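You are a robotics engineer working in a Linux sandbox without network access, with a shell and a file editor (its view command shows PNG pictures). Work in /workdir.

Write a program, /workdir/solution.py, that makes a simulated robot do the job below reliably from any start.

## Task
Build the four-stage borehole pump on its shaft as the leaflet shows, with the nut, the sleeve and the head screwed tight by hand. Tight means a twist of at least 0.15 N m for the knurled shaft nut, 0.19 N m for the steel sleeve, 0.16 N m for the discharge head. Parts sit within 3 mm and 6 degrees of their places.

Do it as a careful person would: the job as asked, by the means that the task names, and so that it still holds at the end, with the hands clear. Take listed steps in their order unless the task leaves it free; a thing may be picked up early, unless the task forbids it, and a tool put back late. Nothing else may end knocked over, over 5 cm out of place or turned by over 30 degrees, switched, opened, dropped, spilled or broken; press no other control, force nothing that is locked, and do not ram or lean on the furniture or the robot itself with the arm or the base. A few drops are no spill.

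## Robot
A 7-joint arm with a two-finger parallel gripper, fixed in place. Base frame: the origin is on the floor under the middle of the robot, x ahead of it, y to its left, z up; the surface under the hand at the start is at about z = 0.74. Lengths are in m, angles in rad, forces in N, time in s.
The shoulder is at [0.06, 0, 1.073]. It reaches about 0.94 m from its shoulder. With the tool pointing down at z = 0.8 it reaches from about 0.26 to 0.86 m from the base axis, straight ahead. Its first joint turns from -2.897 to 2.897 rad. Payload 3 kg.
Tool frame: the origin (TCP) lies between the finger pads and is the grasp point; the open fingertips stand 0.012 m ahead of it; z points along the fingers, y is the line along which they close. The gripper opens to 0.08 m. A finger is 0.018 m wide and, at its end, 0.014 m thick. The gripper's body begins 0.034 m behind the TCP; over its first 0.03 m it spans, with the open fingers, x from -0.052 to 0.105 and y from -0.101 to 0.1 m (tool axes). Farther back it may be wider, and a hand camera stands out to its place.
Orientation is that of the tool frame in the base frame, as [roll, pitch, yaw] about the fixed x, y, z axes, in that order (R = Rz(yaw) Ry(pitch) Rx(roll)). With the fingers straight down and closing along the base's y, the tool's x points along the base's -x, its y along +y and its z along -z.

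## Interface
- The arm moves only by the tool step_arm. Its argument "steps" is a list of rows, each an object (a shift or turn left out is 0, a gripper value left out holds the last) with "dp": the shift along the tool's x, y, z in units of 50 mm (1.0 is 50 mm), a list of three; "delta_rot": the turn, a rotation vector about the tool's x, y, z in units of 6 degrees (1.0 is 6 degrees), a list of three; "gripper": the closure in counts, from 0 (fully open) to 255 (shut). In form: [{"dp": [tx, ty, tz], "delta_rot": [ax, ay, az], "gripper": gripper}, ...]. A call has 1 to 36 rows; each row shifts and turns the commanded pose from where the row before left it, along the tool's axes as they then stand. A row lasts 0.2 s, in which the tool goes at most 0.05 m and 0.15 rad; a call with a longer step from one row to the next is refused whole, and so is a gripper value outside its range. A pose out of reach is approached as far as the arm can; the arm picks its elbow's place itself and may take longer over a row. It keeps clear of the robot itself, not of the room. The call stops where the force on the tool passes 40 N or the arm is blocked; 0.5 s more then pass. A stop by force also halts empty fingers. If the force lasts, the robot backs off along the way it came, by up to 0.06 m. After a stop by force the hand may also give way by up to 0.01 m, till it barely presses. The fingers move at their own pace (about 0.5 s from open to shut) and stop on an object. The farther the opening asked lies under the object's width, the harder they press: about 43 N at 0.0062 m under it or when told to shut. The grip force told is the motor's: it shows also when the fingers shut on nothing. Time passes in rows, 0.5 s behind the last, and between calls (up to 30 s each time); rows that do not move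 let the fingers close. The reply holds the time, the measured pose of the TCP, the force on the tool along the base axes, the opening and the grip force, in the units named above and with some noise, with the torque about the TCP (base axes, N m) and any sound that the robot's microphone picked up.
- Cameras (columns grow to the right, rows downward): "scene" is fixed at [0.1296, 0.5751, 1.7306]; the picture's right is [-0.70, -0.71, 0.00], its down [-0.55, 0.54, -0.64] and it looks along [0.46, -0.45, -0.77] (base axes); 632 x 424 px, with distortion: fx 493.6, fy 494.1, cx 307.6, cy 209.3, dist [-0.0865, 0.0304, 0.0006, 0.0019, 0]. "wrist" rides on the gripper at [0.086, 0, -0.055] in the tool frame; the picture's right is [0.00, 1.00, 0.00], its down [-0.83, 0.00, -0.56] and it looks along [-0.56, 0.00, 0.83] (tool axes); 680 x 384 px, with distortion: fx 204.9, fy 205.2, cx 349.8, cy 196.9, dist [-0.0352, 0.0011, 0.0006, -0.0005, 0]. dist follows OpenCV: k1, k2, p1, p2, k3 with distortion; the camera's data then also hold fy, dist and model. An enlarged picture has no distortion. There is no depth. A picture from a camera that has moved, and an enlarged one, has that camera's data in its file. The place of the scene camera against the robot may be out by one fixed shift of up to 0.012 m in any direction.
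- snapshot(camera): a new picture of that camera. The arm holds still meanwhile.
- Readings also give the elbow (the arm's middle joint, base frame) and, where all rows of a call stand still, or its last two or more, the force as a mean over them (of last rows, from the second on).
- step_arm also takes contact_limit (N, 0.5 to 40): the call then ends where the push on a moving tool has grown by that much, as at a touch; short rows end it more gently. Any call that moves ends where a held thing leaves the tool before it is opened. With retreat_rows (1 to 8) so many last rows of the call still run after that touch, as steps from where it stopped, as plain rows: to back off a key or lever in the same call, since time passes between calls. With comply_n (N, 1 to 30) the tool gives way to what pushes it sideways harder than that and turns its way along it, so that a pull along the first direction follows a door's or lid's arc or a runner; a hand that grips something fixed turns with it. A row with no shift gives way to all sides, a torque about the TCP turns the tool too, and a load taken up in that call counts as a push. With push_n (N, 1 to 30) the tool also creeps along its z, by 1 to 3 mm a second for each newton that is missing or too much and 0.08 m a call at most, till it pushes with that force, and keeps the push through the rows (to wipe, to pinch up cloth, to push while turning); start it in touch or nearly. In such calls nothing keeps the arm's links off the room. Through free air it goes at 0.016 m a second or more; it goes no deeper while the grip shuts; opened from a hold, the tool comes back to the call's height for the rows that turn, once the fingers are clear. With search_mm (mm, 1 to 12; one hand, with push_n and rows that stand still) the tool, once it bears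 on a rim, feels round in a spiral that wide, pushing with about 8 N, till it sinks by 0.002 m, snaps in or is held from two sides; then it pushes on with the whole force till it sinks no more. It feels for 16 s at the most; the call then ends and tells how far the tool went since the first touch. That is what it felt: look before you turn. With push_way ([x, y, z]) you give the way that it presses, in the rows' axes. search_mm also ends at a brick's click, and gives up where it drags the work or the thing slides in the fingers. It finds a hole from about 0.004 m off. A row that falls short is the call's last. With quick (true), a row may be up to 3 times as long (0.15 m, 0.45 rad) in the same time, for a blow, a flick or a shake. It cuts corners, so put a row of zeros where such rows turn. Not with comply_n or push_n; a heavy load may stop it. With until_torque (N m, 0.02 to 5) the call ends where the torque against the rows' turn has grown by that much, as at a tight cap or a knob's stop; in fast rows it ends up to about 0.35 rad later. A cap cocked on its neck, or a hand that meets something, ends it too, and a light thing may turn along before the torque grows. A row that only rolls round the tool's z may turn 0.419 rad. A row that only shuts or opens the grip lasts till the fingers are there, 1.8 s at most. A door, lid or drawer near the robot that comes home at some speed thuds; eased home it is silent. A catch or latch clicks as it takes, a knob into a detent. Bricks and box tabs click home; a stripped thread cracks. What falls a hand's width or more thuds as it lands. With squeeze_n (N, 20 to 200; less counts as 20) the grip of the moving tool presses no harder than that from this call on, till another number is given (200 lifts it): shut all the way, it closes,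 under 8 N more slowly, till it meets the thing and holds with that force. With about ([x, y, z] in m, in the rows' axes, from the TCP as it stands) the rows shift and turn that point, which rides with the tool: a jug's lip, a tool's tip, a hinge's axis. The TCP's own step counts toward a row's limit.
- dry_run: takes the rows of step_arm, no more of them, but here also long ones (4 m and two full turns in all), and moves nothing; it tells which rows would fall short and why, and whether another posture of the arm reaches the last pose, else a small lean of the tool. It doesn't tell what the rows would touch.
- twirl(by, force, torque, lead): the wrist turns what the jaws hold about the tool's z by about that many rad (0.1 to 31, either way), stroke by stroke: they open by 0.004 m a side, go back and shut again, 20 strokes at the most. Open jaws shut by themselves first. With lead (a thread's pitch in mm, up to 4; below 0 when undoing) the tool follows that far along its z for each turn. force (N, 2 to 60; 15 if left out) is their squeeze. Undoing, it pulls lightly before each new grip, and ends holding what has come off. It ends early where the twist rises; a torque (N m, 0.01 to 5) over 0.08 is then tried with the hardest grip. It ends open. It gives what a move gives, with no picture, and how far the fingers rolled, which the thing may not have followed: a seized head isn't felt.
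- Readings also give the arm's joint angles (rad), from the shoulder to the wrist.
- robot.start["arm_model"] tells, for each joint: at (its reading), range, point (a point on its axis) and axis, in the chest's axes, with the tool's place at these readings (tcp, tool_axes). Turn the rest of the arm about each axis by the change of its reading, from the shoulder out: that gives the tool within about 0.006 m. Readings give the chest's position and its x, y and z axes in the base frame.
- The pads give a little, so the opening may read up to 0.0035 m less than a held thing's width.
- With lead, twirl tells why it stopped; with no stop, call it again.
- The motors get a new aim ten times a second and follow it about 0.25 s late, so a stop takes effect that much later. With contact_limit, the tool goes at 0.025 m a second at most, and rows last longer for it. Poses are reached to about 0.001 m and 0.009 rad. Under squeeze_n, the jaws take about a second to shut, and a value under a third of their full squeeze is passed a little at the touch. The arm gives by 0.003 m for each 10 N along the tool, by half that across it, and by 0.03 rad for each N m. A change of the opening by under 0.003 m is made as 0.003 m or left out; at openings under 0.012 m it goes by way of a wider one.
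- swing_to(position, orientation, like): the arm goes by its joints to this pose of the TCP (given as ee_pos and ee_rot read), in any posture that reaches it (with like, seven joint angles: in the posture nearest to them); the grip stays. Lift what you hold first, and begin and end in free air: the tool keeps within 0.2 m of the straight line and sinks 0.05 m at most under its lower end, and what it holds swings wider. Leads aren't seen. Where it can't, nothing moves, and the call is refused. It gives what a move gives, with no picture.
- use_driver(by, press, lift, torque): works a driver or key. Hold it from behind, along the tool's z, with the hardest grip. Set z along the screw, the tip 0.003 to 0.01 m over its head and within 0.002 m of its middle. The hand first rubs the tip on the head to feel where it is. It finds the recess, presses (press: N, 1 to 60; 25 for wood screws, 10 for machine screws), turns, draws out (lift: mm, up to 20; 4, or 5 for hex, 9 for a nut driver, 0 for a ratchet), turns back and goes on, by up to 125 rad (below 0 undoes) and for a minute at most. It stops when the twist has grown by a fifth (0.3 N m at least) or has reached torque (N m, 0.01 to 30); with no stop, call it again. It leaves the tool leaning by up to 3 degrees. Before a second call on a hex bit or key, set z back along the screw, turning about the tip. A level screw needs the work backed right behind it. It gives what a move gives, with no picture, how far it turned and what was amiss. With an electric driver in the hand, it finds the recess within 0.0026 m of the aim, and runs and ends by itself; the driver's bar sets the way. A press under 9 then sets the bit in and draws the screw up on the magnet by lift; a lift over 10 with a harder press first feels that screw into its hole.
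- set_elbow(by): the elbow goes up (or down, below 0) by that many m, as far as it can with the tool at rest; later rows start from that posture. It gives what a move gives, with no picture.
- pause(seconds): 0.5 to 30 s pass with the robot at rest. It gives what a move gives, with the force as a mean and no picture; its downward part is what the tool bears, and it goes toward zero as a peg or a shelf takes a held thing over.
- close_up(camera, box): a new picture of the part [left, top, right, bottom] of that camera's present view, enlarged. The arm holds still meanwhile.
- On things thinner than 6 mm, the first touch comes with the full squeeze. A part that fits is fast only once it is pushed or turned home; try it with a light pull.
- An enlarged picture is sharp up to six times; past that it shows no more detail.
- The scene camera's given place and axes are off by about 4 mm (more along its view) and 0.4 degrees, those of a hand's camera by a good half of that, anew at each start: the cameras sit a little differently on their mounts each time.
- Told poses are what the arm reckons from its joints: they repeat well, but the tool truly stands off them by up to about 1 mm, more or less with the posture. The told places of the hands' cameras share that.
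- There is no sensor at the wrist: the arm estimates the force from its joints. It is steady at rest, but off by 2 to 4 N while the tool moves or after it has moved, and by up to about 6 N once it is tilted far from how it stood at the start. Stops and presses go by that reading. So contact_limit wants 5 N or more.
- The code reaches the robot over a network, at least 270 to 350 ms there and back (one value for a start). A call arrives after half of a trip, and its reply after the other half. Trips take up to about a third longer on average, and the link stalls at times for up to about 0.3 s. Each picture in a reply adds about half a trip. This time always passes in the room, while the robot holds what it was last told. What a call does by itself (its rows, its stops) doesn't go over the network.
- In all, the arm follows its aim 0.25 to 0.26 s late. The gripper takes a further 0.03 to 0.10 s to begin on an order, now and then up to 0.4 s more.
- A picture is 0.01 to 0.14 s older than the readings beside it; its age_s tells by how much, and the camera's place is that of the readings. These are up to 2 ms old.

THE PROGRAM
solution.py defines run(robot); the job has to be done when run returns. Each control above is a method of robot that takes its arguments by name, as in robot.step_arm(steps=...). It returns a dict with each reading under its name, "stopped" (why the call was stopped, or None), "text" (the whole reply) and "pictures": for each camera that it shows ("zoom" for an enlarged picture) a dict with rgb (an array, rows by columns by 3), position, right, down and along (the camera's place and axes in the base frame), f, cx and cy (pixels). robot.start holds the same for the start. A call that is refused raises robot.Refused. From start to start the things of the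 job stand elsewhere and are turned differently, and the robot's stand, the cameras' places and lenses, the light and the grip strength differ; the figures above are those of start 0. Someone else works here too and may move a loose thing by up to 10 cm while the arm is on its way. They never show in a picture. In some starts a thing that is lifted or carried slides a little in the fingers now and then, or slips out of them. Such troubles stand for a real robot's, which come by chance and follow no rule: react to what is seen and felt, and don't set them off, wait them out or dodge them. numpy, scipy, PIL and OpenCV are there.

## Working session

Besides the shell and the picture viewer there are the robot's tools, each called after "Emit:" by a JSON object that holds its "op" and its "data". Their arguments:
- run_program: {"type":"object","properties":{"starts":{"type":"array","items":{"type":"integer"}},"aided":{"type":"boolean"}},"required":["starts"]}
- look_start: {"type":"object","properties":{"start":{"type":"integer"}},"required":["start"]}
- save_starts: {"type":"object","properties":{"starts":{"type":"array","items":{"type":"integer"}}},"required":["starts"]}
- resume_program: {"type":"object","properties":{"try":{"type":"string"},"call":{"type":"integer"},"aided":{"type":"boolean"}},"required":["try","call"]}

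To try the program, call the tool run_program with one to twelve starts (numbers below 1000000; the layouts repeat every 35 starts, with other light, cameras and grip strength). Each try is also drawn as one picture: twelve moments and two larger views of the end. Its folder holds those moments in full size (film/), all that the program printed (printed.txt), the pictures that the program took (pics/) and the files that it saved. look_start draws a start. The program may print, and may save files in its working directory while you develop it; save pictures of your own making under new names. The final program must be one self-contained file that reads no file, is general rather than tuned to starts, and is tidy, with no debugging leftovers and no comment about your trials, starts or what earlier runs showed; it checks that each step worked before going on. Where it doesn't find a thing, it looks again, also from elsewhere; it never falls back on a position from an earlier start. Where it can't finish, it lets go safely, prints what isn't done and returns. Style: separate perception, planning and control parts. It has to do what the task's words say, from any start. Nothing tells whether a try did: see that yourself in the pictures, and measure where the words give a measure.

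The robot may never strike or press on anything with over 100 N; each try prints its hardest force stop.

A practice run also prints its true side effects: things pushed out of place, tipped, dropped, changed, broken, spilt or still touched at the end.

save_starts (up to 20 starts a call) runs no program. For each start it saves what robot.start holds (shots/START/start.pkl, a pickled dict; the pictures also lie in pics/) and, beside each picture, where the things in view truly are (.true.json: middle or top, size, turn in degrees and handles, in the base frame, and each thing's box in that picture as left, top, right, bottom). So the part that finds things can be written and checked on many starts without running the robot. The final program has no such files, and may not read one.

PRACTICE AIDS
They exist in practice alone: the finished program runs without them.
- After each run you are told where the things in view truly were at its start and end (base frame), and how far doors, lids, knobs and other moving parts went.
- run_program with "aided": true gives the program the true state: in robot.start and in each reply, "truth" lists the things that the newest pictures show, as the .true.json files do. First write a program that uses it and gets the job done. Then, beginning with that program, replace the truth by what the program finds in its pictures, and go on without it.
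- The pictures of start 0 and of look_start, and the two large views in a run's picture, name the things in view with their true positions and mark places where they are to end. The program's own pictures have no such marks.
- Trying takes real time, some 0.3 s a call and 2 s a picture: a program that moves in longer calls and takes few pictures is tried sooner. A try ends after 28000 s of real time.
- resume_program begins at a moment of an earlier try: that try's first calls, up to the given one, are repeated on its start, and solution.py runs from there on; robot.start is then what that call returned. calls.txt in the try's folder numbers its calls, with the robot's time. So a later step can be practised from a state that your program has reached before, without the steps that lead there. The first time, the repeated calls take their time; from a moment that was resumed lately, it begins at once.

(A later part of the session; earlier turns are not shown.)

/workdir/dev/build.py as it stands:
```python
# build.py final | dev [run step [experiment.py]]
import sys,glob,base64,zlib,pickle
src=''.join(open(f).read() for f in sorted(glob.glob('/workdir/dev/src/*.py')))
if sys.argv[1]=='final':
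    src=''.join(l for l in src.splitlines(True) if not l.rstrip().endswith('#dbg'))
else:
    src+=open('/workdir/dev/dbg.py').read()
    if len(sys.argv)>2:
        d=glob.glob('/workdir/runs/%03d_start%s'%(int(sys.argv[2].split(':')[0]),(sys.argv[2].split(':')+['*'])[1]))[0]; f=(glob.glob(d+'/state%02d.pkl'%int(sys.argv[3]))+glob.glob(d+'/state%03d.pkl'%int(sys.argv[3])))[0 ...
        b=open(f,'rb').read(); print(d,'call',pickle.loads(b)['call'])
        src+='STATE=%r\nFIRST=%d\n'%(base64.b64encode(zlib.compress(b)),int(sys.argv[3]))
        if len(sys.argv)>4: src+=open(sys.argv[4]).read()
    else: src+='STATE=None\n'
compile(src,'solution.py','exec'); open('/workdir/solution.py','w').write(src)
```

```bash
cd /workdir; cat dev/src/80_job.py
```

```text
# ======================================================================================
# The job
# ======================================================================================

@dataclass(frozen=True)
class Step:
    """One step of the leaflet. Heights are those of the part's foot over the bench, in mm:
    where it belongs, where it meets what guides it, and from where on it may be let go.
    A screwed part has a `thread` of that length and counts as tight from `twist` N m on.
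    A `loose` part only stands on the one below, and can be pushed aside or off. `play` is how
    far a part may sit off the pump's axis."""
    kind: Kind
    home: float
    gate: float
    caught: float
    thread: float = 0.0
    pitch: float = 0.0
    twist: float = 0.0
    loose: bool = False
    play: float = 1.6

    @property
    def top(self):
        return over_bench(self.home) + self.kind.shape.height

    def over_home(self, pose):
        return (pose.p[2] - over_bench(self.home)) / MM

    def is_placed(self, pose, axis):
        """Whether the part is home, or on its thread."""
        return (self.over_home(pose) < self.thread + 2.2 and lean_of(pose.R) < 4 * DEG
                and gap(pose.p, axis.p) < self.play * MM)


STAGES = [step for foot in (53, 75, 97, 119)
          for step in (Step(IMPELLER, foot + 1, 154, 147), Step(BOWL, foot, max(foot + 24, 120), foot + 100))]
BUSH_STEP = Step(BUSH, 142, 154, 148)
NUT_STEP = Step(NUT, 153.3, 166, 162, thread=5.7, pitch=1.0, twist=0.15)
SEAT_STEP = Step(SEAT, 140.7, 146, 144, loose=True)
VALVE_STEP = Step(VALVE, 173, 180, 176, loose=True, play=2.2)
SLEEVE_STEP = Step(SLEEVE, 45, 180, 53, thread=4.5, pitch=1.5, twist=0.19)
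HEAD_STEP = Step(HEAD, 178.8, 188, 185.5, thread=4.5, pitch=1.5, twist=0.16)
STEPS = STAGES + [BUSH_STEP, NUT_STEP, SEAT_STEP, VALVE_STEP, SLEEVE_STEP, HEAD_STEP]

PALM_CLEAR_Z = SHAFT_TOP - 0.029
LOOK_ALIKES = (HEAD, VALVE, NUT)
CARRYING_PACE = 0.7
TRIES_PER_STEP = 12


def over_bench(millimetres):
    return TABLE_Z + millimetres * MM


class Builder:
    def __init__(self, robot):
        self.arm = Arm(robot)
        self.bench = None
        self.axis = None
        self.surveys = 0
        self.sleeve_top = None
        self.done = 0
        self.to_undo = []
        self.unchecked = False

    # ---- getting about ----

    def crossing(self, goal, height=None):
        """The way across the bench to over a goal; none is needed for a goal straight above or below."""
        arm, terms = self.arm, arm_terms(goal)
        if gap(goal.p, arm.pose.p) < 0.015 and np.abs(terms - arm.terms)[3:].max() < 0.2:
            return []
        return plan_crossing(self.bench, arm.terms, terms, arm.load, height)

    def go(self, goal, height=None, opening=None, elbow_up=False):
        """Goes up, across and down to a pose."""
        arm, way = self.arm, self.crossing(goal, height)
        pace = CARRYING_PACE if arm.load else 1.0
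        if way:
            if not arm.is_at(way[0]):
                arm.move(way[0], pace)
            arm.move(way[-1], pace, opening, via=way[1:-1])
        if elbow_up:
            arm.raise_elbow()
        if not way or not arm.is_at(goal, 0.004):
            arm.move(goal, pace, opening)

    def look_from(self, viewpoint):
        """Takes the empty, open hand to a pose high over the bench."""
        self.go(viewpoint, opening=0.08)
        if self.arm.straighten():
            self.go(viewpoint)

    def first_in_reach(self, tools):
        """The index of the first of these poses that the arm can be brought to; None if none."""
        for index, tool in enumerate(itertools.islice(tools, 30)):
            if self.arm.reaches(self.crossing(backed_off(tool)) + [backed_off(tool), tool]):
                return index
        return None

    # ---- getting to know the bench ----

    def find_pump(self):
        """Finds the stand, measures its shaft and calibrates the wrist camera on it."""
        scene = self.arm.scene()
        for rough in self.stand_guesses(scene):
            self.go(tool_over(rough - 0.06 * unit(rough - SHOULDER), 1.08), 1.08, opening=0.08)
            wide = self.arm.snapshot()
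            rough = find_stand(Patch(wide, rough, 0.3))
            if rough is None:
                continue
            stand, quality = locate_stand(self.arm.close_up(rough + 0.03 * UP, 0.1), rough)
            log("stand", stand.p, heading(stand.R[:, 0]), quality)  #dbg
            if quality > 0.5 and self.measure_shaft(stand):
                self.bench.leaflet = find_leaflet([scene, wide], self.bench.stand)
                log("leaflet", self.bench.leaflet and self.bench.leaflet.p)  #dbg
                return
        raise Trouble("the pump stand was not found")

    def stand_guesses(self, scene):
        """Where to look for the stand: where the scene camera sees it, then all along the bench."""
        sight = scene.pose.R[:, 2]
        middle = scene.pose.p + sight * (TABLE_Z - scene.pose.p[2]) / sight[2]
        seen = find_stand(Patch(scene, middle, 0.45))
        if seen is not None:
            yield seen
        for turn in (0, 0.4, -0.4, 0.8, -0.8):
            yield tool_pose(heading(middle - SHOULDER) + turn, 0.58, TABLE_Z).p

    def measure_shaft(self, stand):
        overviews, tip_views = [], []
        for roll in np.array([-90, 0, 90, 180]) * DEG:
            self.go(tool_over(stand.p, SHAFT_TOP + 0.045, roll), SHAFT_TOP + 0.045)
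            overviews.append(self.arm.close_up(stand.p + 0.03 * UP, 0.075))
            tip_views.append(self.arm.close_up(stand.at_height(SHAFT_TOP - 0.012).p, 0.018))
        stand, mount, quality = calibrate(overviews, tip_views, stand)
        log("calib", stand.p, heading(stand.R[:, 0]), mount, quality)  #dbg
        if quality < SURE_FIT:
            return False
        self.arm.mount = mount
        self.axis = standing_at(stand.p, shaft_yaw(overviews + tip_views, stand))
        log("hex", heading(self.axis.R[:, 0]) / DEG)  #dbg
        self.bench = Bench(stand, None)
        return True

    def survey(self, enough=lambda: False):
        """Looks over the bench from several places, other ones each time."""
        away = heading(self.bench.stand.p - SHOULDER)
        shift = (0, 0.17, -0.17, 0.55, -0.4)[self.surveys % 5]
        self.surveys += 1
        for turn, radius in ((0, 0.68), (0.42, 0.68), (0.5, 0.42), (0, 0.38), (-0.5, 0.42), (-0.42, 0.68)):
            self.look_from(tool_pose(away + turn + shift, radius, 1.06))
            self.bench.update(self.arm.snapshot())
            if enough():
                break
        log("survey", [(t.kind.name.split()[-1], *t.centre[:2].round(3).tolist()) for t in self.bench.things])  #dbg

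    # ---- finding a part ----

    def candidates(self, kind):
        things = [t for t in self.bench.things if t.kind is kind and gap(t.centre, SHOULDER) < 0.95]
        return sorted(things, key=lambda t: gap(t.centre, self.bench.stand.p))

    def sight(self, kind, first=None):
        """Finds a part of this kind and measures its pose from above."""
        for _ in range(5):
            if not self.candidates(kind):
                self.survey(enough=lambda: self.candidates(kind))
            things = self.candidates(kind)
            if not things and kind in LOOK_ALIKES:
                things = [t for other in LOOK_ALIKES for t in self.candidates(other)]
            if not things:
                continue
            thing = first if first in things else next((t for t in things if can_grasp(self.bench, t)), things[0])
            thing = self.examine(thing)
            if thing and thing.kind is kind:
                return thing
        raise Trouble(f"no {kind.name} was found")

    def examine(self, thing):
        """Looks closely at a thing and records what is really there."""
        far = gap(thing.centre, SHOULDER) > 0.74
        roll = np.clip(self.arm.roll, -0.6, 0.6) if far else np.clip(self.arm.roll, -1.2, 2.4)
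        self.look_from(tool_over(thing.centre, TRAVEL_Z, roll))
        found = self.identify(thing)
        if found is None:
            self.bench.forget(thing)
            self.bench.update(self.arm.snapshot())
            nearby = [t for t in self.candidates(thing.kind) if gap(t.centre, thing.centre) < 0.015]
            found = self.identify(nearby[0]) if nearby else None
            for unconfirmed in nearby:
                self.bench.forget(unconfirmed)
        if found:
            found = self.right_way_round(found)
            self.bench.forget(thing)
            self.bench.note(found)
        return found

    def identify(self, thing):
        shape = thing.kind.shape
        view = self.arm.close_up(thing.centre, max(shape.radius, shape.height / 2) + 0.022)
        others = [k for k in LOOK_ALIKES if k is not thing.kind] if thing.kind in LOOK_ALIKES else []
        return recognise(view, thing, [thing.kind] + others, 0.022)

    def either_end(self, kind):
        return kind.even and (kind is not SLEEVE or self.sleeve_top is None)

    def right_way_round(self, thing):
        """Gives a part whose ends look alike the ends that it is known to have, else the handy ones."""
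        axis = thing.pose.R[:, 2]
        if thing.kind is SLEEVE and self.sleeve_top is not None and abs(axis @ self.sleeve_top) < 0.5:
            self.sleeve_top = None
        top = UP if self.either_end(thing.kind) else self.sleeve_top
        return thing.turned_over() if thing.kind.even and axis @ top < 0 else thing

    def note_sleeve_top(self, load):
        """Remembers where the sleeve's top end points as it leaves the fingers."""
        if load.kind is SLEEVE and self.sleeve_top is not None:
            self.sleeve_top = (self.arm.pose @ load.pose).R[:, 2]

    # ---- handling a part ----

    def pick(self, thing):
        """Takes a thing from the bench; tells whether it is held upright and straight."""
        kind, shape = thing.kind, thing.kind.shape
        grasps, trial = itertools.tee(plan_grasps(self.bench, thing, self.arm.roll, self.either_end(kind)))
        index = self.first_in_reach(grasp.tool for grasp in trial)
        if index is None:
            raise Trouble(f"there is no way to grasp the {kind.name}")
        grasp = next(itertools.islice(grasps, index, None))
        log("  grasp", arm_terms(grasp.tool), grasp.straight, round(grasp.opening, 3), round(grasp.cost, 1))  #dbg
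        self.go(backed_off(grasp.tool), opening=grasp.opening, elbow_up=arm_room(self.bench, grasp.tool) < 0.04)
        view = self.arm.close_up(thing.centre, max(shape.radius, shape.height / 2) + 0.012)
        pose, quality = locate_near(view, thing, 0.006)
        log("  hover", (pose.p - thing.pose.p)[:2] / MM, round(quality, 2))  #dbg
        if quality < GOOD_FIT:
            raise Trouble(f"the {kind.name} is no longer where it was")
        tool = pose @ thing.pose.inverse() @ grasp.tool
        thing.pose = pose
        if not self.arm.feel(tool, limit=8):
            raise Trouble(f"the hand touched something on its way to the {kind.name}")
        if not self.arm.grip(thing, grasp.width):
            self.arm.release()
            raise Trouble(f"the fingers missed the {kind.name}")
        self.bench.forget(thing)
        return grasp.straight

    def measure_load(self):
        """Measures how the held part really sits between the fingers; tells whether that worked."""
        arm, shape = self.arm, self.arm.load.kind.shape
        thing = arm.load.moved(arm.pose)
        view = arm.close_up(thing.centre, max(shape.radius, shape.height / 2) + 0.016)
        pose, quality = locate_in_hand(view, arm.pose, thing)
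        found = arm.pose.inverse() @ pose
        log("  in hand", (found.p - arm.load.pose.p) / MM, rotvec(found.R @ arm.load.pose.R.T) / DEG, round(quality, 2))  #dbg
        if quality > 0.45:
            arm.load = Thing(thing.kind, found)
        return quality > 0.45

    def set_down(self):
        """Puts the held part on a free place, as nearly upright as it can, and lets go of it."""
        arm, kind = self.arm, self.arm.load.kind
        for _ in range(2):
            tools, trial = itertools.tee(
                plan_set_down(self.bench, arm.load, self.either_end(kind), arm.load.moved(arm.pose).centre, arm.roll))
            index = self.first_in_reach(trial)
            if index is None:
                raise Trouble(f"there is no place to put the {kind.name} down")
            tool = next(itertools.islice(tools, index, None))
            log("  set down", arm_terms(tool), round(lean_of((tool @ arm.load.pose).R) / DEG))  #dbg
            self.go(tool.shifted(0.025 * UP))
            before = arm.load
            self.measure_load()
            if np.abs(arm.load.outline() - before.outline()).max() < 0.003:
                break
        arm.feel(tool.shifted(-0.001 * UP), limit=8)
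        thing = arm.load.moved(arm.pose)
        self.note_sleeve_top(arm.load)
        arm.release()
        arm.move(backed_off(arm.pose), pace=0.4)
        lean = kind.comes_to_rest(lean_of(thing.pose.R))
        thing.pose = resting_at(kind.shape, thing.centre, heading(thing.pose.R[:, 2]), lean)
        self.bench.note(thing)
        return thing

    def move_aside(self, thing):
        """Takes a thing to a free place, if it is still there."""
        thing = self.examine(thing)
        if thing:
            self.pick(thing)
            self.set_down()

    def fetch(self, kind):
        """Gets a part of this kind into the hand, upright and straight."""
        thing = None
        for _ in range(8):
            thing = self.sight(kind, first=thing)
            neighbours = [] if can_grasp(self.bench, thing) else things_in_the_way(self.bench, thing)
            movable = next((t for t in neighbours if can_grasp(self.bench, t)), None)
            if movable:
                self.move_aside(movable)
            elif self.pick(thing):
                return
            else:
                thing = self.set_down()
        raise Trouble(f"the {kind.name} could not be stood upright")

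    def bring_in(self):
        """Moves the parts that the pump will hide by their turn, while they can still be reached."""
        for thing in list(self.bench.things):
            later = [index for index, step in enumerate(STEPS) if step.kind is thing.kind and index > self.done]
            if later:
                grown_up = self.bench.with_only([thing], max(step.top for step in STEPS[:later[-1]]))
                if not can_grasp(grown_up, thing, tight_ones=False) and can_grasp(self.bench, thing):
                    log("  bring in", thing.kind.name, thing.centre)  #dbg
                    self.move_aside(thing)

    # ---- working on the pump ----

    def mount(self, step):
        """Guides the held part onto the pump and lets go of it."""
        arm, kind = self.arm, step.kind
        above = max(self.bench.stack_top, SHAFT_TOP) + 0.012
        axis = plan_mounting(self.axis.at_height(above), arm.load, arm.roll)
        self.unchecked = True
        for _ in range(4):
            self.go(axis @ arm.load.pose.inverse())
            if not self.measure_load() or lean_of(DOWN @ arm.load.pose.R) > 8 * DEG:
                raise Trouble(f"the {kind.name} sits askew in the fingers")
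            tool = axis @ arm.load.pose.inverse()
            drop = tool.p[2] - above
            arm.settle(tool.shifted(-0.008 * UP))
            gate = tool.at_height(over_bench(step.gate + 1.5) + drop)
            if arm.feel(gate):
                arm.settle(gate)
                arm.feel(tool.at_height(max(over_bench(step.home - 0.5) + drop, PALM_CLEAR_Z)), limit=12)
            log("  foot at", (arm.pose.p[2] - drop - TABLE_Z) / MM)  #dbg
            if arm.pose.p[2] - drop < over_bench(step.caught):
                return arm.release()
            arm.feel(tool, limit=15)
        raise Trouble(f"the {kind.name} does not go onto the pump")

    def look_on_pump(self, step, highest):
        """The pose of the step's part on the pump, its foot at most so high; None if not there."""
        shape, home, highest = step.kind.shape, over_bench(step.home), over_bench(highest)
        height = max(highest + shape.height, SHAFT_TOP, self.bench.stack_top) + 0.04
        near = gap(self.arm.pose.p, self.axis.p) < 0.02
        self.go(tool_over(self.axis.p, height, self.arm.roll), height if near else max(height, TRAVEL_Z))
        view = self.arm.close_up(self.axis.at_height((home + highest) / 2 + 0.7 * shape.height).p,
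                                 shape.radius + 0.02 + 0.3 * (highest - home))
        pose, quality = locate_on_pump(view, step.kind, self.axis, 0.005 * step.loose, home - 0.003, highest)
        log("  on pump", (pose.p - self.axis.at_height(home).p) / MM, lean_of(pose.R) / DEG, round(quality, 2))  #dbg
        if step.kind is BOWL and step.over_home(pose) < 10:
            _, uncovered = locate_on_pump(view, IMPELLER, self.axis, 0, home - 0.002, home + 0.004)
            quality *= quality > uncovered
        return pose if quality > GOOD_FIT else None

    def inspect(self, step, anywhere=False):
        """Looks for the step's part about its place, and higher up where it may have stuck."""
        heights = [step.home + step.thread + 6, max(step.gate, 166) + 2]
        for highest in heights[::-1] if anywhere else heights:
            pose = self.look_on_pump(step, highest)
            if pose is not None:
                return pose
        return None

    def take_position(self, kind, pose):
        """Brings the open fingers round a part on the pump, in line with the shaft."""
        tool = tool_over(self.axis.p, pose.p[2] + kind.grip_height, np.clip(self.arm.roll, -1.2, 2.4))
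        if tool.p[2] < PALM_CLEAR_Z:
            raise Trouble(f"the {kind.name} is stuck where the fingers cannot reach it")
        self.go(tool.shifted(0.025 * UP), tool.p[2] + 0.025, opening=kind.width + 0.016)
        self.arm.feel(tool, limit=8)
        self.arm.settle(tool, tolerance=0.0006)

    def screw_tight(self, step, pose):
        """Turns a part till it is seen to be home and felt to be tight. Tells whether it came
        tight, or only spins in its place. Twice the twist that counts as tight is asked for
        at first, and less where the fingers slip before they get there."""
        margins, stalled = [2.0, 1.25, 1.05], False
        for _ in range(9):
            self.take_position(step.kind, pose)
            left = max(step.over_home(pose), 0)
            is_down = left < 1.5 or stalled
            tight = self.arm.twirl(by=min(5 + 10 * left / step.pitch, 31), force=40 if is_down else 15,
                                   torque=margins[0] * step.twist, lead=step.pitch)
            pose = self.inspect(step)
            if pose is None:
                raise Trouble(f"the {step.kind.name} is no longer on the pump")
            if tight and step.over_home(pose) < 1.8:
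                return True
            stalled = step.over_home(pose) > left - 0.7
            if is_down and stalled:
                del margins[0]
            if not margins:
                break
        if step.over_home(pose) > 1.8:
            self.to_undo = [step]
            raise Trouble(f"the {step.kind.name} does not go down its thread")
        return False

    def lift_off(self, kind, pose):
        """Shuts the fingers on a part on the pump and draws it up; tells whether it came."""
        arm = self.arm
        if not arm.grip(Thing(kind, pose), kind.width):
            raise Trouble(f"the fingers missed the {kind.name} on the pump")
        rise = max(self.bench.stack_top, SHAFT_TOP) + 0.012 - pose.p[2]
        if arm.feel(arm.pose.shifted(rise * UP), limit=15):
            return True
        arm.release()
        return False

    def take_off(self, step, pose):
        """Gets a part off the pump into the hand, unscrewing it where that is needed."""
        kind, arm = step.kind, self.arm
        for attempt in range(6):
            self.take_position(kind, pose)
            is_free = step is not SLEEVE_STEP and attempt == 0 or step.over_home(pose) > step.thread - 0.8
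            if step.thread and (not is_free or attempt % 2):
                arm.twirl(by=-12, force=25, torque=6 * step.twist, lead=-step.pitch)
                is_free = arm.opening < kind.width + 0.002
                pose = pose.at_height(arm.pose.p[2] - kind.grip_height)
            if (is_free or not step.thread) and self.lift_off(kind, pose):
                return
            pose = self.inspect(step)
            if pose is None:
                break
        raise Trouble(f"the {kind.name} does not come off the pump")

    def undo(self, step):
        """Takes the step's part off the pump again and puts it on the bench."""
        pose = self.inspect(step, anywhere=True)
        if pose is not None:
            self.take_off(step, pose)
            self.arm.load = self.right_way_round(self.arm.load.moved(self.arm.pose)).moved(self.arm.pose.inverse())
            self.set_down()

    def turn_sleeve_over(self):
        """The head finds no thread in this end of the sleeve: both have to come off again."""
        print("The head finds no thread in this end of the sleeve; the sleeve is turned over.")
        self.sleeve_top = -UP
        self.to_undo = [HEAD_STEP, SLEEVE_STEP]
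        self.done = STEPS.index(SLEEVE_STEP)

    def is_in_place(self, step):
        pose = self.inspect(step)
        return pose is not None and step.is_placed(pose, self.axis)

    def loose_parts_stand(self):
        """Checks the loose parts that are on the pump by now, and goes back to one that is not."""
        for index, step in enumerate(STEPS[:self.done]):
            if step.loose and not self.is_in_place(step):
                self.done = index
                return False
        return True

    def complete(self, step):
        """Does one step of the leaflet, or what is left of it, and checks it."""
        pose = self.inspect(step, anywhere=True) if self.unchecked else None
        if self.unchecked and pose is None and step in (VALVE_STEP, SLEEVE_STEP) and not self.loose_parts_stand():
            return
        self.unchecked = pose is not None
        if pose is None or not step.is_placed(pose, self.axis):
            if pose is None:
                self.fetch(step.kind)
            else:
                self.take_off(step, pose)
            self.mount(step)
            pose = self.inspect(step)
            if pose is None or not step.is_placed(pose, self.axis):
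                raise Trouble(f"the {step.kind.name} is not in its place")
            if step is HEAD_STEP and step.over_home(pose) < step.thread / 2:
                return self.turn_sleeve_over()
        if step is SLEEVE_STEP and not self.is_in_place(VALVE_STEP):
            self.to_undo, self.done = [SLEEVE_STEP], STEPS.index(SEAT_STEP)
            raise Trouble("the check valve has left its seat")
        if step.thread and not self.screw_tight(step, pose):
            if step is HEAD_STEP:
                return self.turn_sleeve_over()
            raise Trouble(f"the {step.kind.name} does not come tight")
        self.bench.stack_top = max(self.bench.stack_top, step.top)
        self.done += 1

    def empty_hand(self):
        """After a trouble: puts down what the fingers still hold, or looks where it has fallen."""
        load = self.arm.load
        if self.arm.still_holds():
            self.set_down()
        elif load:
            self.note_sleeve_top(load)
            self.survey()

    def assemble(self):
        """Works through the steps. After a trouble, the step is taken up again from what is seen."""
        troubles, reached = 0, self.done
        while self.done < len(STEPS):
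            checkpoint(self, self.done)  #dbg
            try:
                self.empty_hand()
                if self.to_undo:
                    self.undo(self.to_undo[0])
                    del self.to_undo[0]
                else:
                    if troubles == 0:
                        self.bring_in()
                    self.complete(STEPS[self.done])
                self.unchecked = self.done < reached
            except Trouble as trouble:
                print(f"Step {self.done + 1}: {trouble}.")
                troubles += 1
                if troubles == TRIES_PER_STEP:
                    raise
            if self.done > reached:
                troubles, reached = 0, self.done

    def withdraw(self):
        """Lets go of anything that is still held, on the bench, and lifts the hand clear."""
        arm = self.arm
        if arm.still_holds():
            try:
                self.set_down()
            except Trouble:
                arm.feel(arm.pose.at_height(TABLE_Z), limit=8)
                arm.release()
        self.go(arm.pose.at_height(max(arm.pose.p[2], 1.08)))


def run(robot):
    builder = Builder(robot)
    try:
        builder.find_pump()
        builder.survey()
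        builder.assemble()
        print("The pump is built.")
    except Trouble as trouble:
        left = ", ".join(step.kind.name for step in STEPS[builder.done:])
        print(f"Stopped because {trouble}. Not done: {left}.")
    try:
        builder.withdraw()
    except Trouble as trouble:
        print(f"The hand could not be withdrawn: {trouble}.")
```

```bash
cd /workdir; grep -n "STEP 10" -A40 runs/036_start19/printed.txt | cut -c1-230 | head -60; sed -n 322,334p runs/036_start19/calls.txt | cut -c1-250
```

```text
181:[321 709 p67] STEP 10 valve seat [-0.431, 0.15, 0.344, 2.204, -0.07, 0.791, -0.963]
182-[324 714 p68]   look valve seat [ 0.4579 -0.0503  0.7585] [-2.04 -2.99] 0 [1.0, 1.0, 0.61]
183-[325 714 p68]   grasp [-0.1257  0.4011  0.776   0.     -0.      0.9111] True 0.068 0.0
184-[327 718 p69]   hover [0.1166 0.0234] 0.95
185-[328 721 p69]    feel [ 0.5454 -0.8265  0.5   ] [-1.  -0.3 -0.1]
186-[329 723 p69]    grip 0.049 27.7
187-[331 727 p69]    ! stopped in row 8: the held thing left the tool; the commanded pose is  thud [ 0.5728 -0.0531  0.9529] [-0.2 -0.5 -1.7] 0.0146 
188-Step 11: the valve seat slipped in the fingers.
189:[331 727 p69] STEP 10 valve seat [-0.456, 0.073, 0.353, 2.316, -0.04, 0.757, -0.846]
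190-[332 728 p69]    !  thud, thud [ 0.5727 -0.0531  0.9528] [ 0.1 -0.1 -2.1] 0.0 
191-[345 751 p75] survey [('valve', 0.578, 0.241), ('sleeve', 0.704, -0.29), ('head', 0.795, -0.058)]
192-[348 756 p76]   on pump [ 0.69 -0.41 -3.57] 0.8417921562194769 0.0
193-[350 758 p77]   on pump [ 1.61 -0.98 -2.22] 0.5873790532482727 0.38
194-[363 781 p83] survey [('head', 0.795, -0.054), ('valve', 0.578, 0.241), ('sleeve', 0.703, -0.289)]
195-[375 805 p89] survey [('valve', 0.578, 0.241), ('sleeve', 0.704, -0.29), ('head', 0.795, -0.053)]
196-[387 828 p95] survey [('head', 0.795, -0.054), ('valve', 0.578, 0.241), ('sleeve', 0.704, -0.288)]
197-[1] += 1; return _survey(self, *a, **k)
198-                          ~~~~~~~^^^^^^^^^^^^^^^
199-  File "solution.py", line 1588, in survey
200-    self.look_from(tool_pose(away + turn + shift, radius, 1.06))
201-    ~~~~~~~~~~~~~~^^^^^^^^^^^^^^^^^^^^^^^^^^^^^^^^^^^^^^^^^^^^^^
202-  File "solution.py", line 1526, in look_from
203-    self.go(viewpoint, opening=0.08)
204-    ~~~~~~~^^^^^^^^^^^^^^^^^^^^^^^^^
205-  File "solution.py", line 1518, in go
206-    arm.move(way[-1], pace, opening, via=way[1:-1])
207-    ~~~~~~~~^^^^^^^^^^^^^^^^^^^^^^^^^^^^^^^^^^^^^^^
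208-  File "solution.py", line 1341, in move
209-    self._follow(goal, pace, opening, via)
210-    ~~~~~~~~~~~~^^^^^^^^^^^^^^^^^^^^^^^^^^
211-  File "solution.py", line 1331, in _follow
212-    self._read(self._ask("step_arm", steps=rows[first:first + ROWS_PER_CALL], **options))
213-               ~~~~~~~~~^^^^^^^^^^^^^^^^^^^^^^^^^^^^^^^^^^^^^^^^^^^^^^^^^^^^^^^^^^^^^^^^
214-  File "solution.py", line 1307, in _ask
215-    return getattr(self.robot, control)(**arguments)
216-           ~~~~~~~~~~~~~~~~~~~~~~~~~~~~^^^^^^^^^^^^^
217-  File "solution.py", line 1994, in f
218-    if GUARD[1] > 4 + GUARD[0]: raise RuntimeError("guard")
219-                                ^^^^^^^^^^^^^^^^^^^^^^^^^^^
220-RuntimeError: guard
221-
222-END [388, 827.7, 95]                                                                                                                                                                                                              
322 711.8 s step_arm
323 713.8 s step_arm
324 714.1 s close_up
325 715.3 s dry_run
326 717.5 s step_arm
327 717.8 s close_up
328 721.0 s step_arm
329 722.7 s step_arm
330 724.5 s step_arm
331 727.2 s step_arm
332 728.2 s step_arm
333 729.8 s step_arm
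334 732.5 s step_arm
```

View /workdir/runs/036_start19/film.png

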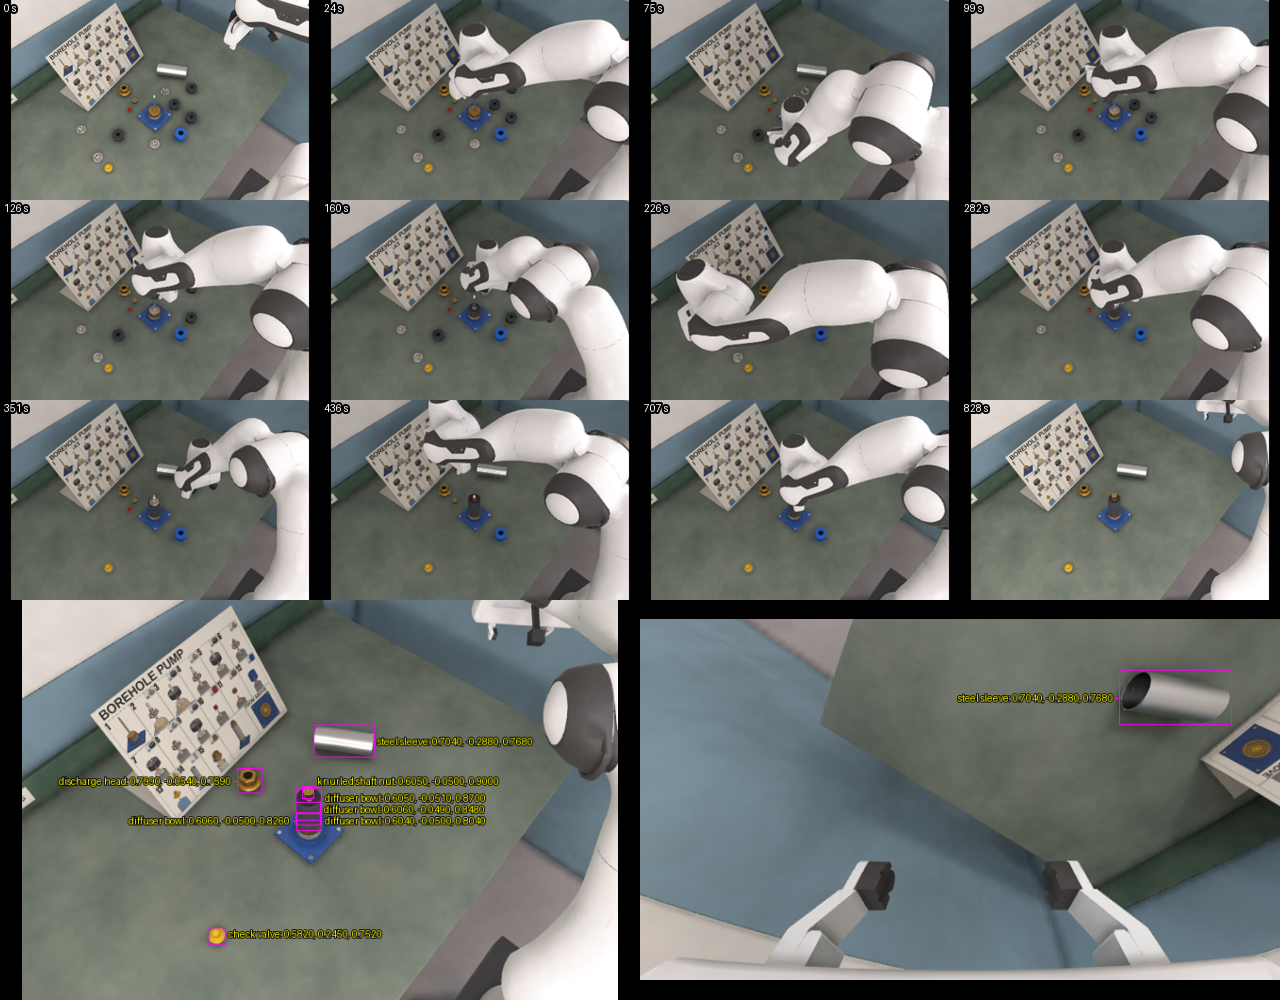

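```bash
cd /workdir; for f in runs/0{2,3}*/printed.txt; do grep -H "left the tool\|^Step.*slipped" $f | cut -c1-200 | grep "left the tool" | sed 's/stopped in row//; s/the held thing left the tool; the commanded pose is//' | cut -c6-150; done | tail -60
```

```text
024_start0/printed.txt:[161 281 p38]    !  10:  thud [0.5995 0.3334 0.9994] [0.4 0.8 1.2] 0.0
025_start0/printed.txt:[139 255 p29]    !  17:  thud, thud [ 0.558  -0.3311  0.9999] [-1.  -0.1  0.1] 0.0092
026_start1/printed.txt:[40 76 p20]    !  6:   thud [0.4448 0.3822 0.9172] [ 0.9 -2.8 -0.5] 0.0
027_start1/printed.txt:[40 71 p3]    !  7:   thud [0.5385 0.5331 0.8823] [ 1.1 -1.  -0.1] 0.0
029_start2/printed.txt:[44 77 p3]    !  5:   None [ 0.5218 -0.3086  0.8423] [ 0.7  0.9 -1.4] 0.0106 
032_start1/printed.txt:[120 207 p38]    !  7:   thud [0.3332 0.3783 0.883 ] [ 0.  -1.  -1.2] 0.0015 
032_start1/printed.txt:[235 415 p64]    !  1:   None [0.4509 0.2052 0.8351] [-0.2  0.1 -0.1] 0.0 
032_start3/printed.txt:[78 137 p29]    !  5:   None [0.479  0.0348 0.795 ] [-0.1  1.1  1.8] 0.0 
032_start3/printed.txt:[374 625 p97]    !  7:   thud [ 0.5101 -0.1649  0.9237] [-0.3  1.2  1.6] 0.0 
032_start3/printed.txt:[778 1650 p175]    !  33:  None [ 0.5098 -0.3163  0.9139] [-0.6 -1.2  0. ] 0.0 
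032_start4/printed.txt:[401 870 p84]    !  6:   thud [0.6155 0.3404 0.9214] [-0.5  3.2  0.1] 0.0056 
032_start5/printed.txt:[352 703 p76]    !  5:   thud [0.7669 0.0204 0.8368] [-0.1  0.1  1.4] 0.0134 
032_start5/printed.txt:[387 764 p88]    !  24:  None [0.6503 0.0231 0.9173] [ 1.7 -0.6 -0.4] 0.0 
032_start5/printed.txt:[531 1317 p118]    !  24:  None [0.5872 0.1299 0.9444] [0.4 0.3 1.1] 0.0 
033_start1/printed.txt:[196 320 p48]    !  4:   None [0.69   0.2362 0.82  ] [ 0.4 -0.6  0. ] 0.0 
033_start1/printed.txt:[317 693 p74]    !  5:   None [0.3003 0.8089 0.8444] [ 0.7 -0.6  0.1] 0.0 
033_start1/printed.txt:[388 813 p91]    !  4:   None [0.2199 0.5208 0.7903] [-0.3 -0.5  2.9] 0.0 
034_start14/printed.txt:[180 314 p46]    !  5:   None [0.7902 0.1115 0.8306] [-0.2 -0.1 -0.1] 0.033 
034_start14/printed.txt:[267 467 p67]    !  5:   None [ 0.655  -0.0088  0.8273] [0.6 0.7 0.1] 0.0257 
034_start14/printed.txt:[384 791 p92]    !  6:   None [0.4736 0.4896 0.8444] [-0.2  0.3 -0.3] 0.0172 
034_start14/printed.txt:[460 915 p110]    !  20:  None [0.6035 0.1173 0.9186] [-3.9 -0.4 -0.3] 0.0 
034_start7/printed.txt:[404 950 p83]    !  5:   None [ 0.7753 -0.1502  0.8397] [ 0.   1.6 -0.3] 0.0 
034_start7/printed.txt:[456 1033 p96]    !  14:  None [0.4939 0.106  0.8454] [ 0.6  0.6 -0.7] 0.0 
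034_start9/printed.txt:[293 501 p74]    !  6:   thud [0.6288 0.4118 0.9203] [ 0.2  1.3 -1.4] 0.0 
034_start9/printed.txt:[425 932 p103]    !  5:   None [0.6657 0.0548 0.8362] [ 0.  -0.4 -1.3] 0.0 
035_start11/printed.txt:[63 115 p24]    !  5:   None [0.5979 0.3472 0.8829] [-1.3  0.7  0.6] 0.0 
035_start11/printed.txt:[511 1131 p113]    !  5:   None [0.5611 0.2141 0.8444] [-0.2  0.9  0.8] 0.0 
035_start15/printed.txt:[113 201 p32]    !  5:   None [0.5524 0.0891 0.8308] [ 1.  -0.4 -1.6] 0.0332 
035_start15/printed.txt:[141 249 p42]    !  5:   None [0.5408 0.0791 0.827 ] [ 0.3 -0.9 -1.2] 0.0184 
035_start15/printed.txt:[417 893 p97]    !  7:   None [ 0.5302 -0.188   0.9497] [ 0.9 -0.9  0.1] 0.0 
036_start0/printed.txt:[404 877 p87]    !  14:  thud [0.6395 0.0028 1.0725] [-2.2 -0.7 -1.5] 0.0 
036_start0/printed.txt:[492 1117 p109]    !  5:   None [ 0.6478 -0.1051  0.8439] [-0.9  0.4  0.4] 0.0108 
036_start14/printed.txt:[111 215 p35]    !  8:   None [0.3881 0.4787 0.8336] [ 0.4 -0.3  0.6] 0.0 
036_start14/printed.txt:[268 496 p68]    !  5:   None [0.8927 0.1663 0.8306] [-1.6 -0.6 -0.7] 0.0413 
036_start19/printed.txt:[331 727 p69]    !  8:   thud [ 0.5728 -0.0531  0.9529] [-0.2 -0.5 -1.7] 0.0146 
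```

```bash
cd /workdir; python3 dev/build.py final; grep -c "" solution.py; grep -n "dbg\|log(\|checkpoint\|pickle" solution.py | grep -v "np.log(" ; python3 -c "import ast;ast.parse(open('solution.py').read())"
```

```text
1952
```

Emit:
{"op": "run_program", "data": {"starts": [41,43,45]}}

```text
start 41: the program ran to its end; ended at 1110 s after 455 calls; force stops 0; side effects: none; picture: runs/037_start41/film.png
truly, at the start (base frame, m): stage impeller middle [0.647, -0.387, 0.751], turned 170.0 degrees; diffuser bowl middle [0.104, -0.786, 0.751], turned 121.0 degrees; stage impeller middle [0.569, -0.237, 0.751], turned 97.0 degrees; diffuser bowl middle [0.102, -0.375, 0.751], turned 8.0 degrees; stage impeller middle [0.16, -0.459, 0.751], turned 60.0 degrees; diffuser bowl middle [0.233, -0.393, 0.751], turned -132.0 degrees; stage impeller middle [0.491, -0.289, 0.751], turned 87.0 degrees; diffuser bowl middle [0.35, -0.686, 0.751], turned -132.0 degrees; shaft bush middle [0.381, -0.352, 0.746], turned 55.0 degrees; valve seat middle [0.234, -0.281, 0.758], turned -36.0 degrees; check valve middle [0.267, -0.619, 0.752], turned -120.0 degrees; knurled shaft nut middle [0.519, -0.486, 0.746], turned 159.0 degrees; steel sleeve middle [0.175, -0.683, 0.768], turned -180.0 degrees; discharge head middle [0.424, -0.629, 0.759], turned 118.0 degrees
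truly, at the end (base frame, m): valve seat middle [0.357, -0.498, 0.899], turned -28.0 degrees; check valve middle [0.356, -0.498, 0.925], turned -111.0 degrees; steel sleeve middle [0.357, -0.499, 0.856], turned -136.0 degrees; discharge head middle [0.357, -0.499, 0.939], turned 127.0 degrees; leaflet middle [0.576, -0.719, 0.873], turned -134.0 degrees
The pump is built.

start 43: the program ran to its end; ended at 1020 s after 415 calls; force stops 0; side effects: none; picture: runs/037_start43/film.png
truly, at the start (base frame, m): stage impeller middle [0.483, 0.087, 0.751], turned 91.0 degrees; diffuser bowl middle [0.664, -0.349, 0.751], turned -153.0 degrees; stage impeller middle [0.616, 0.289, 0.751], turned 13.0 degrees; diffuser bowl middle [0.467, -0.227, 0.751], turned 46.0 degrees; stage impeller middle [0.44, 0.218, 0.751], turned 160.0 degrees; diffuser bowl middle [0.591, -0.252, 0.751], turned 169.0 degrees; stage impeller middle [0.52, 0.161, 0.751], turned 16.0 degrees; diffuser bowl middle [0.728, -0.192, 0.751], turned 169.0 degrees; shaft bush middle [0.798, 0.092, 0.746], turned -179.0 degrees; valve seat middle [0.375, 0.092, 0.758], turned -55.0 degrees; check valve middle [0.539, 0.078, 0.752], turned -4.0 degrees; knurled shaft nut middle [0.65, 0.106, 0.746], turned -86.0 degrees; steel sleeve middle [0.6, -0.142, 0.768], turned -175.0 degrees; discharge head middle [0.768, -0.083, 0.759], turned -79.0 degrees
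truly, at the end (base frame, m): valve seat middle [0.605, 0.0, 0.899], turned -74.0 degrees; check valve middle [0.606, -0.001, 0.925], turned -15.0 degrees; steel sleeve middle [0.605, 0.0, 0.856], turned -76.0 degrees; discharge head middle [0.605, 0.0, 0.939], turned -71.0 degrees; leaflet middle [0.958, -0.072, 0.873], turned -92.0 degrees
The pump is built.

start 45: the program ran to its end; ended at 1144 s after 490 calls; force stops 0; side effects: none; picture: runs/037_start45/film.png
truly, at the start (base frame, m): stage impeller middle [0.219, 0.707, 0.751], turned -46.0 degrees; diffuser bowl middle [0.514, 0.633, 0.751], turned 47.0 degrees; stage impeller middle [0.329, 0.507, 0.751], turned 83.0 degrees; diffuser bowl middle [0.6, 0.335, 0.751], turned -175.0 degrees; stage impeller middle [0.256, 0.424, 0.751], turned -121.0 degrees; diffuser bowl middle [0.652, 0.398, 0.751], turned 44.0 degrees; stage impeller middle [0.369, 0.652, 0.751], turned 155.0 degrees; diffuser bowl middle [0.343, 0.256, 0.751], turned -15.0 degrees; shaft bush middle [0.452, 0.679, 0.746], turned -40.0 degrees; valve seat middle [0.138, 0.632, 0.758], turned 138.0 degrees; check valve middle [0.429, 0.567, 0.752], turned -112.0 degrees; knurled shaft nut middle [0.511, 0.538, 0.746], turned -52.0 degrees; steel sleeve middle [0.798, 0.374, 0.768], turned 171.0 degrees; discharge head middle [0.612, 0.532, 0.759], turned 132.0 degrees
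truly, at the end (base frame, m): valve seat middle [0.463, 0.464, 0.899], turned 124.0 degrees; check valve middle [0.464, 0.464, 0.925], turned -90.0 degrees; steel sleeve middle [0.463, 0.463, 0.856], turned -23.0 degrees; discharge head middle [0.463, 0.463, 0.939], turned 134.0 degrees; leaflet middle [0.592, 0.805, 0.873], turned -49.0 degrees
Step 3: the stage impeller sits askew in the fingers.
The pump is built.
```

```bash
cd /workdir; cp solution.py dev/final_37.py; grep -l "crack" runs/*/printed.txt | head; python3 dev/build.py dev
```

```text
(no output)
```

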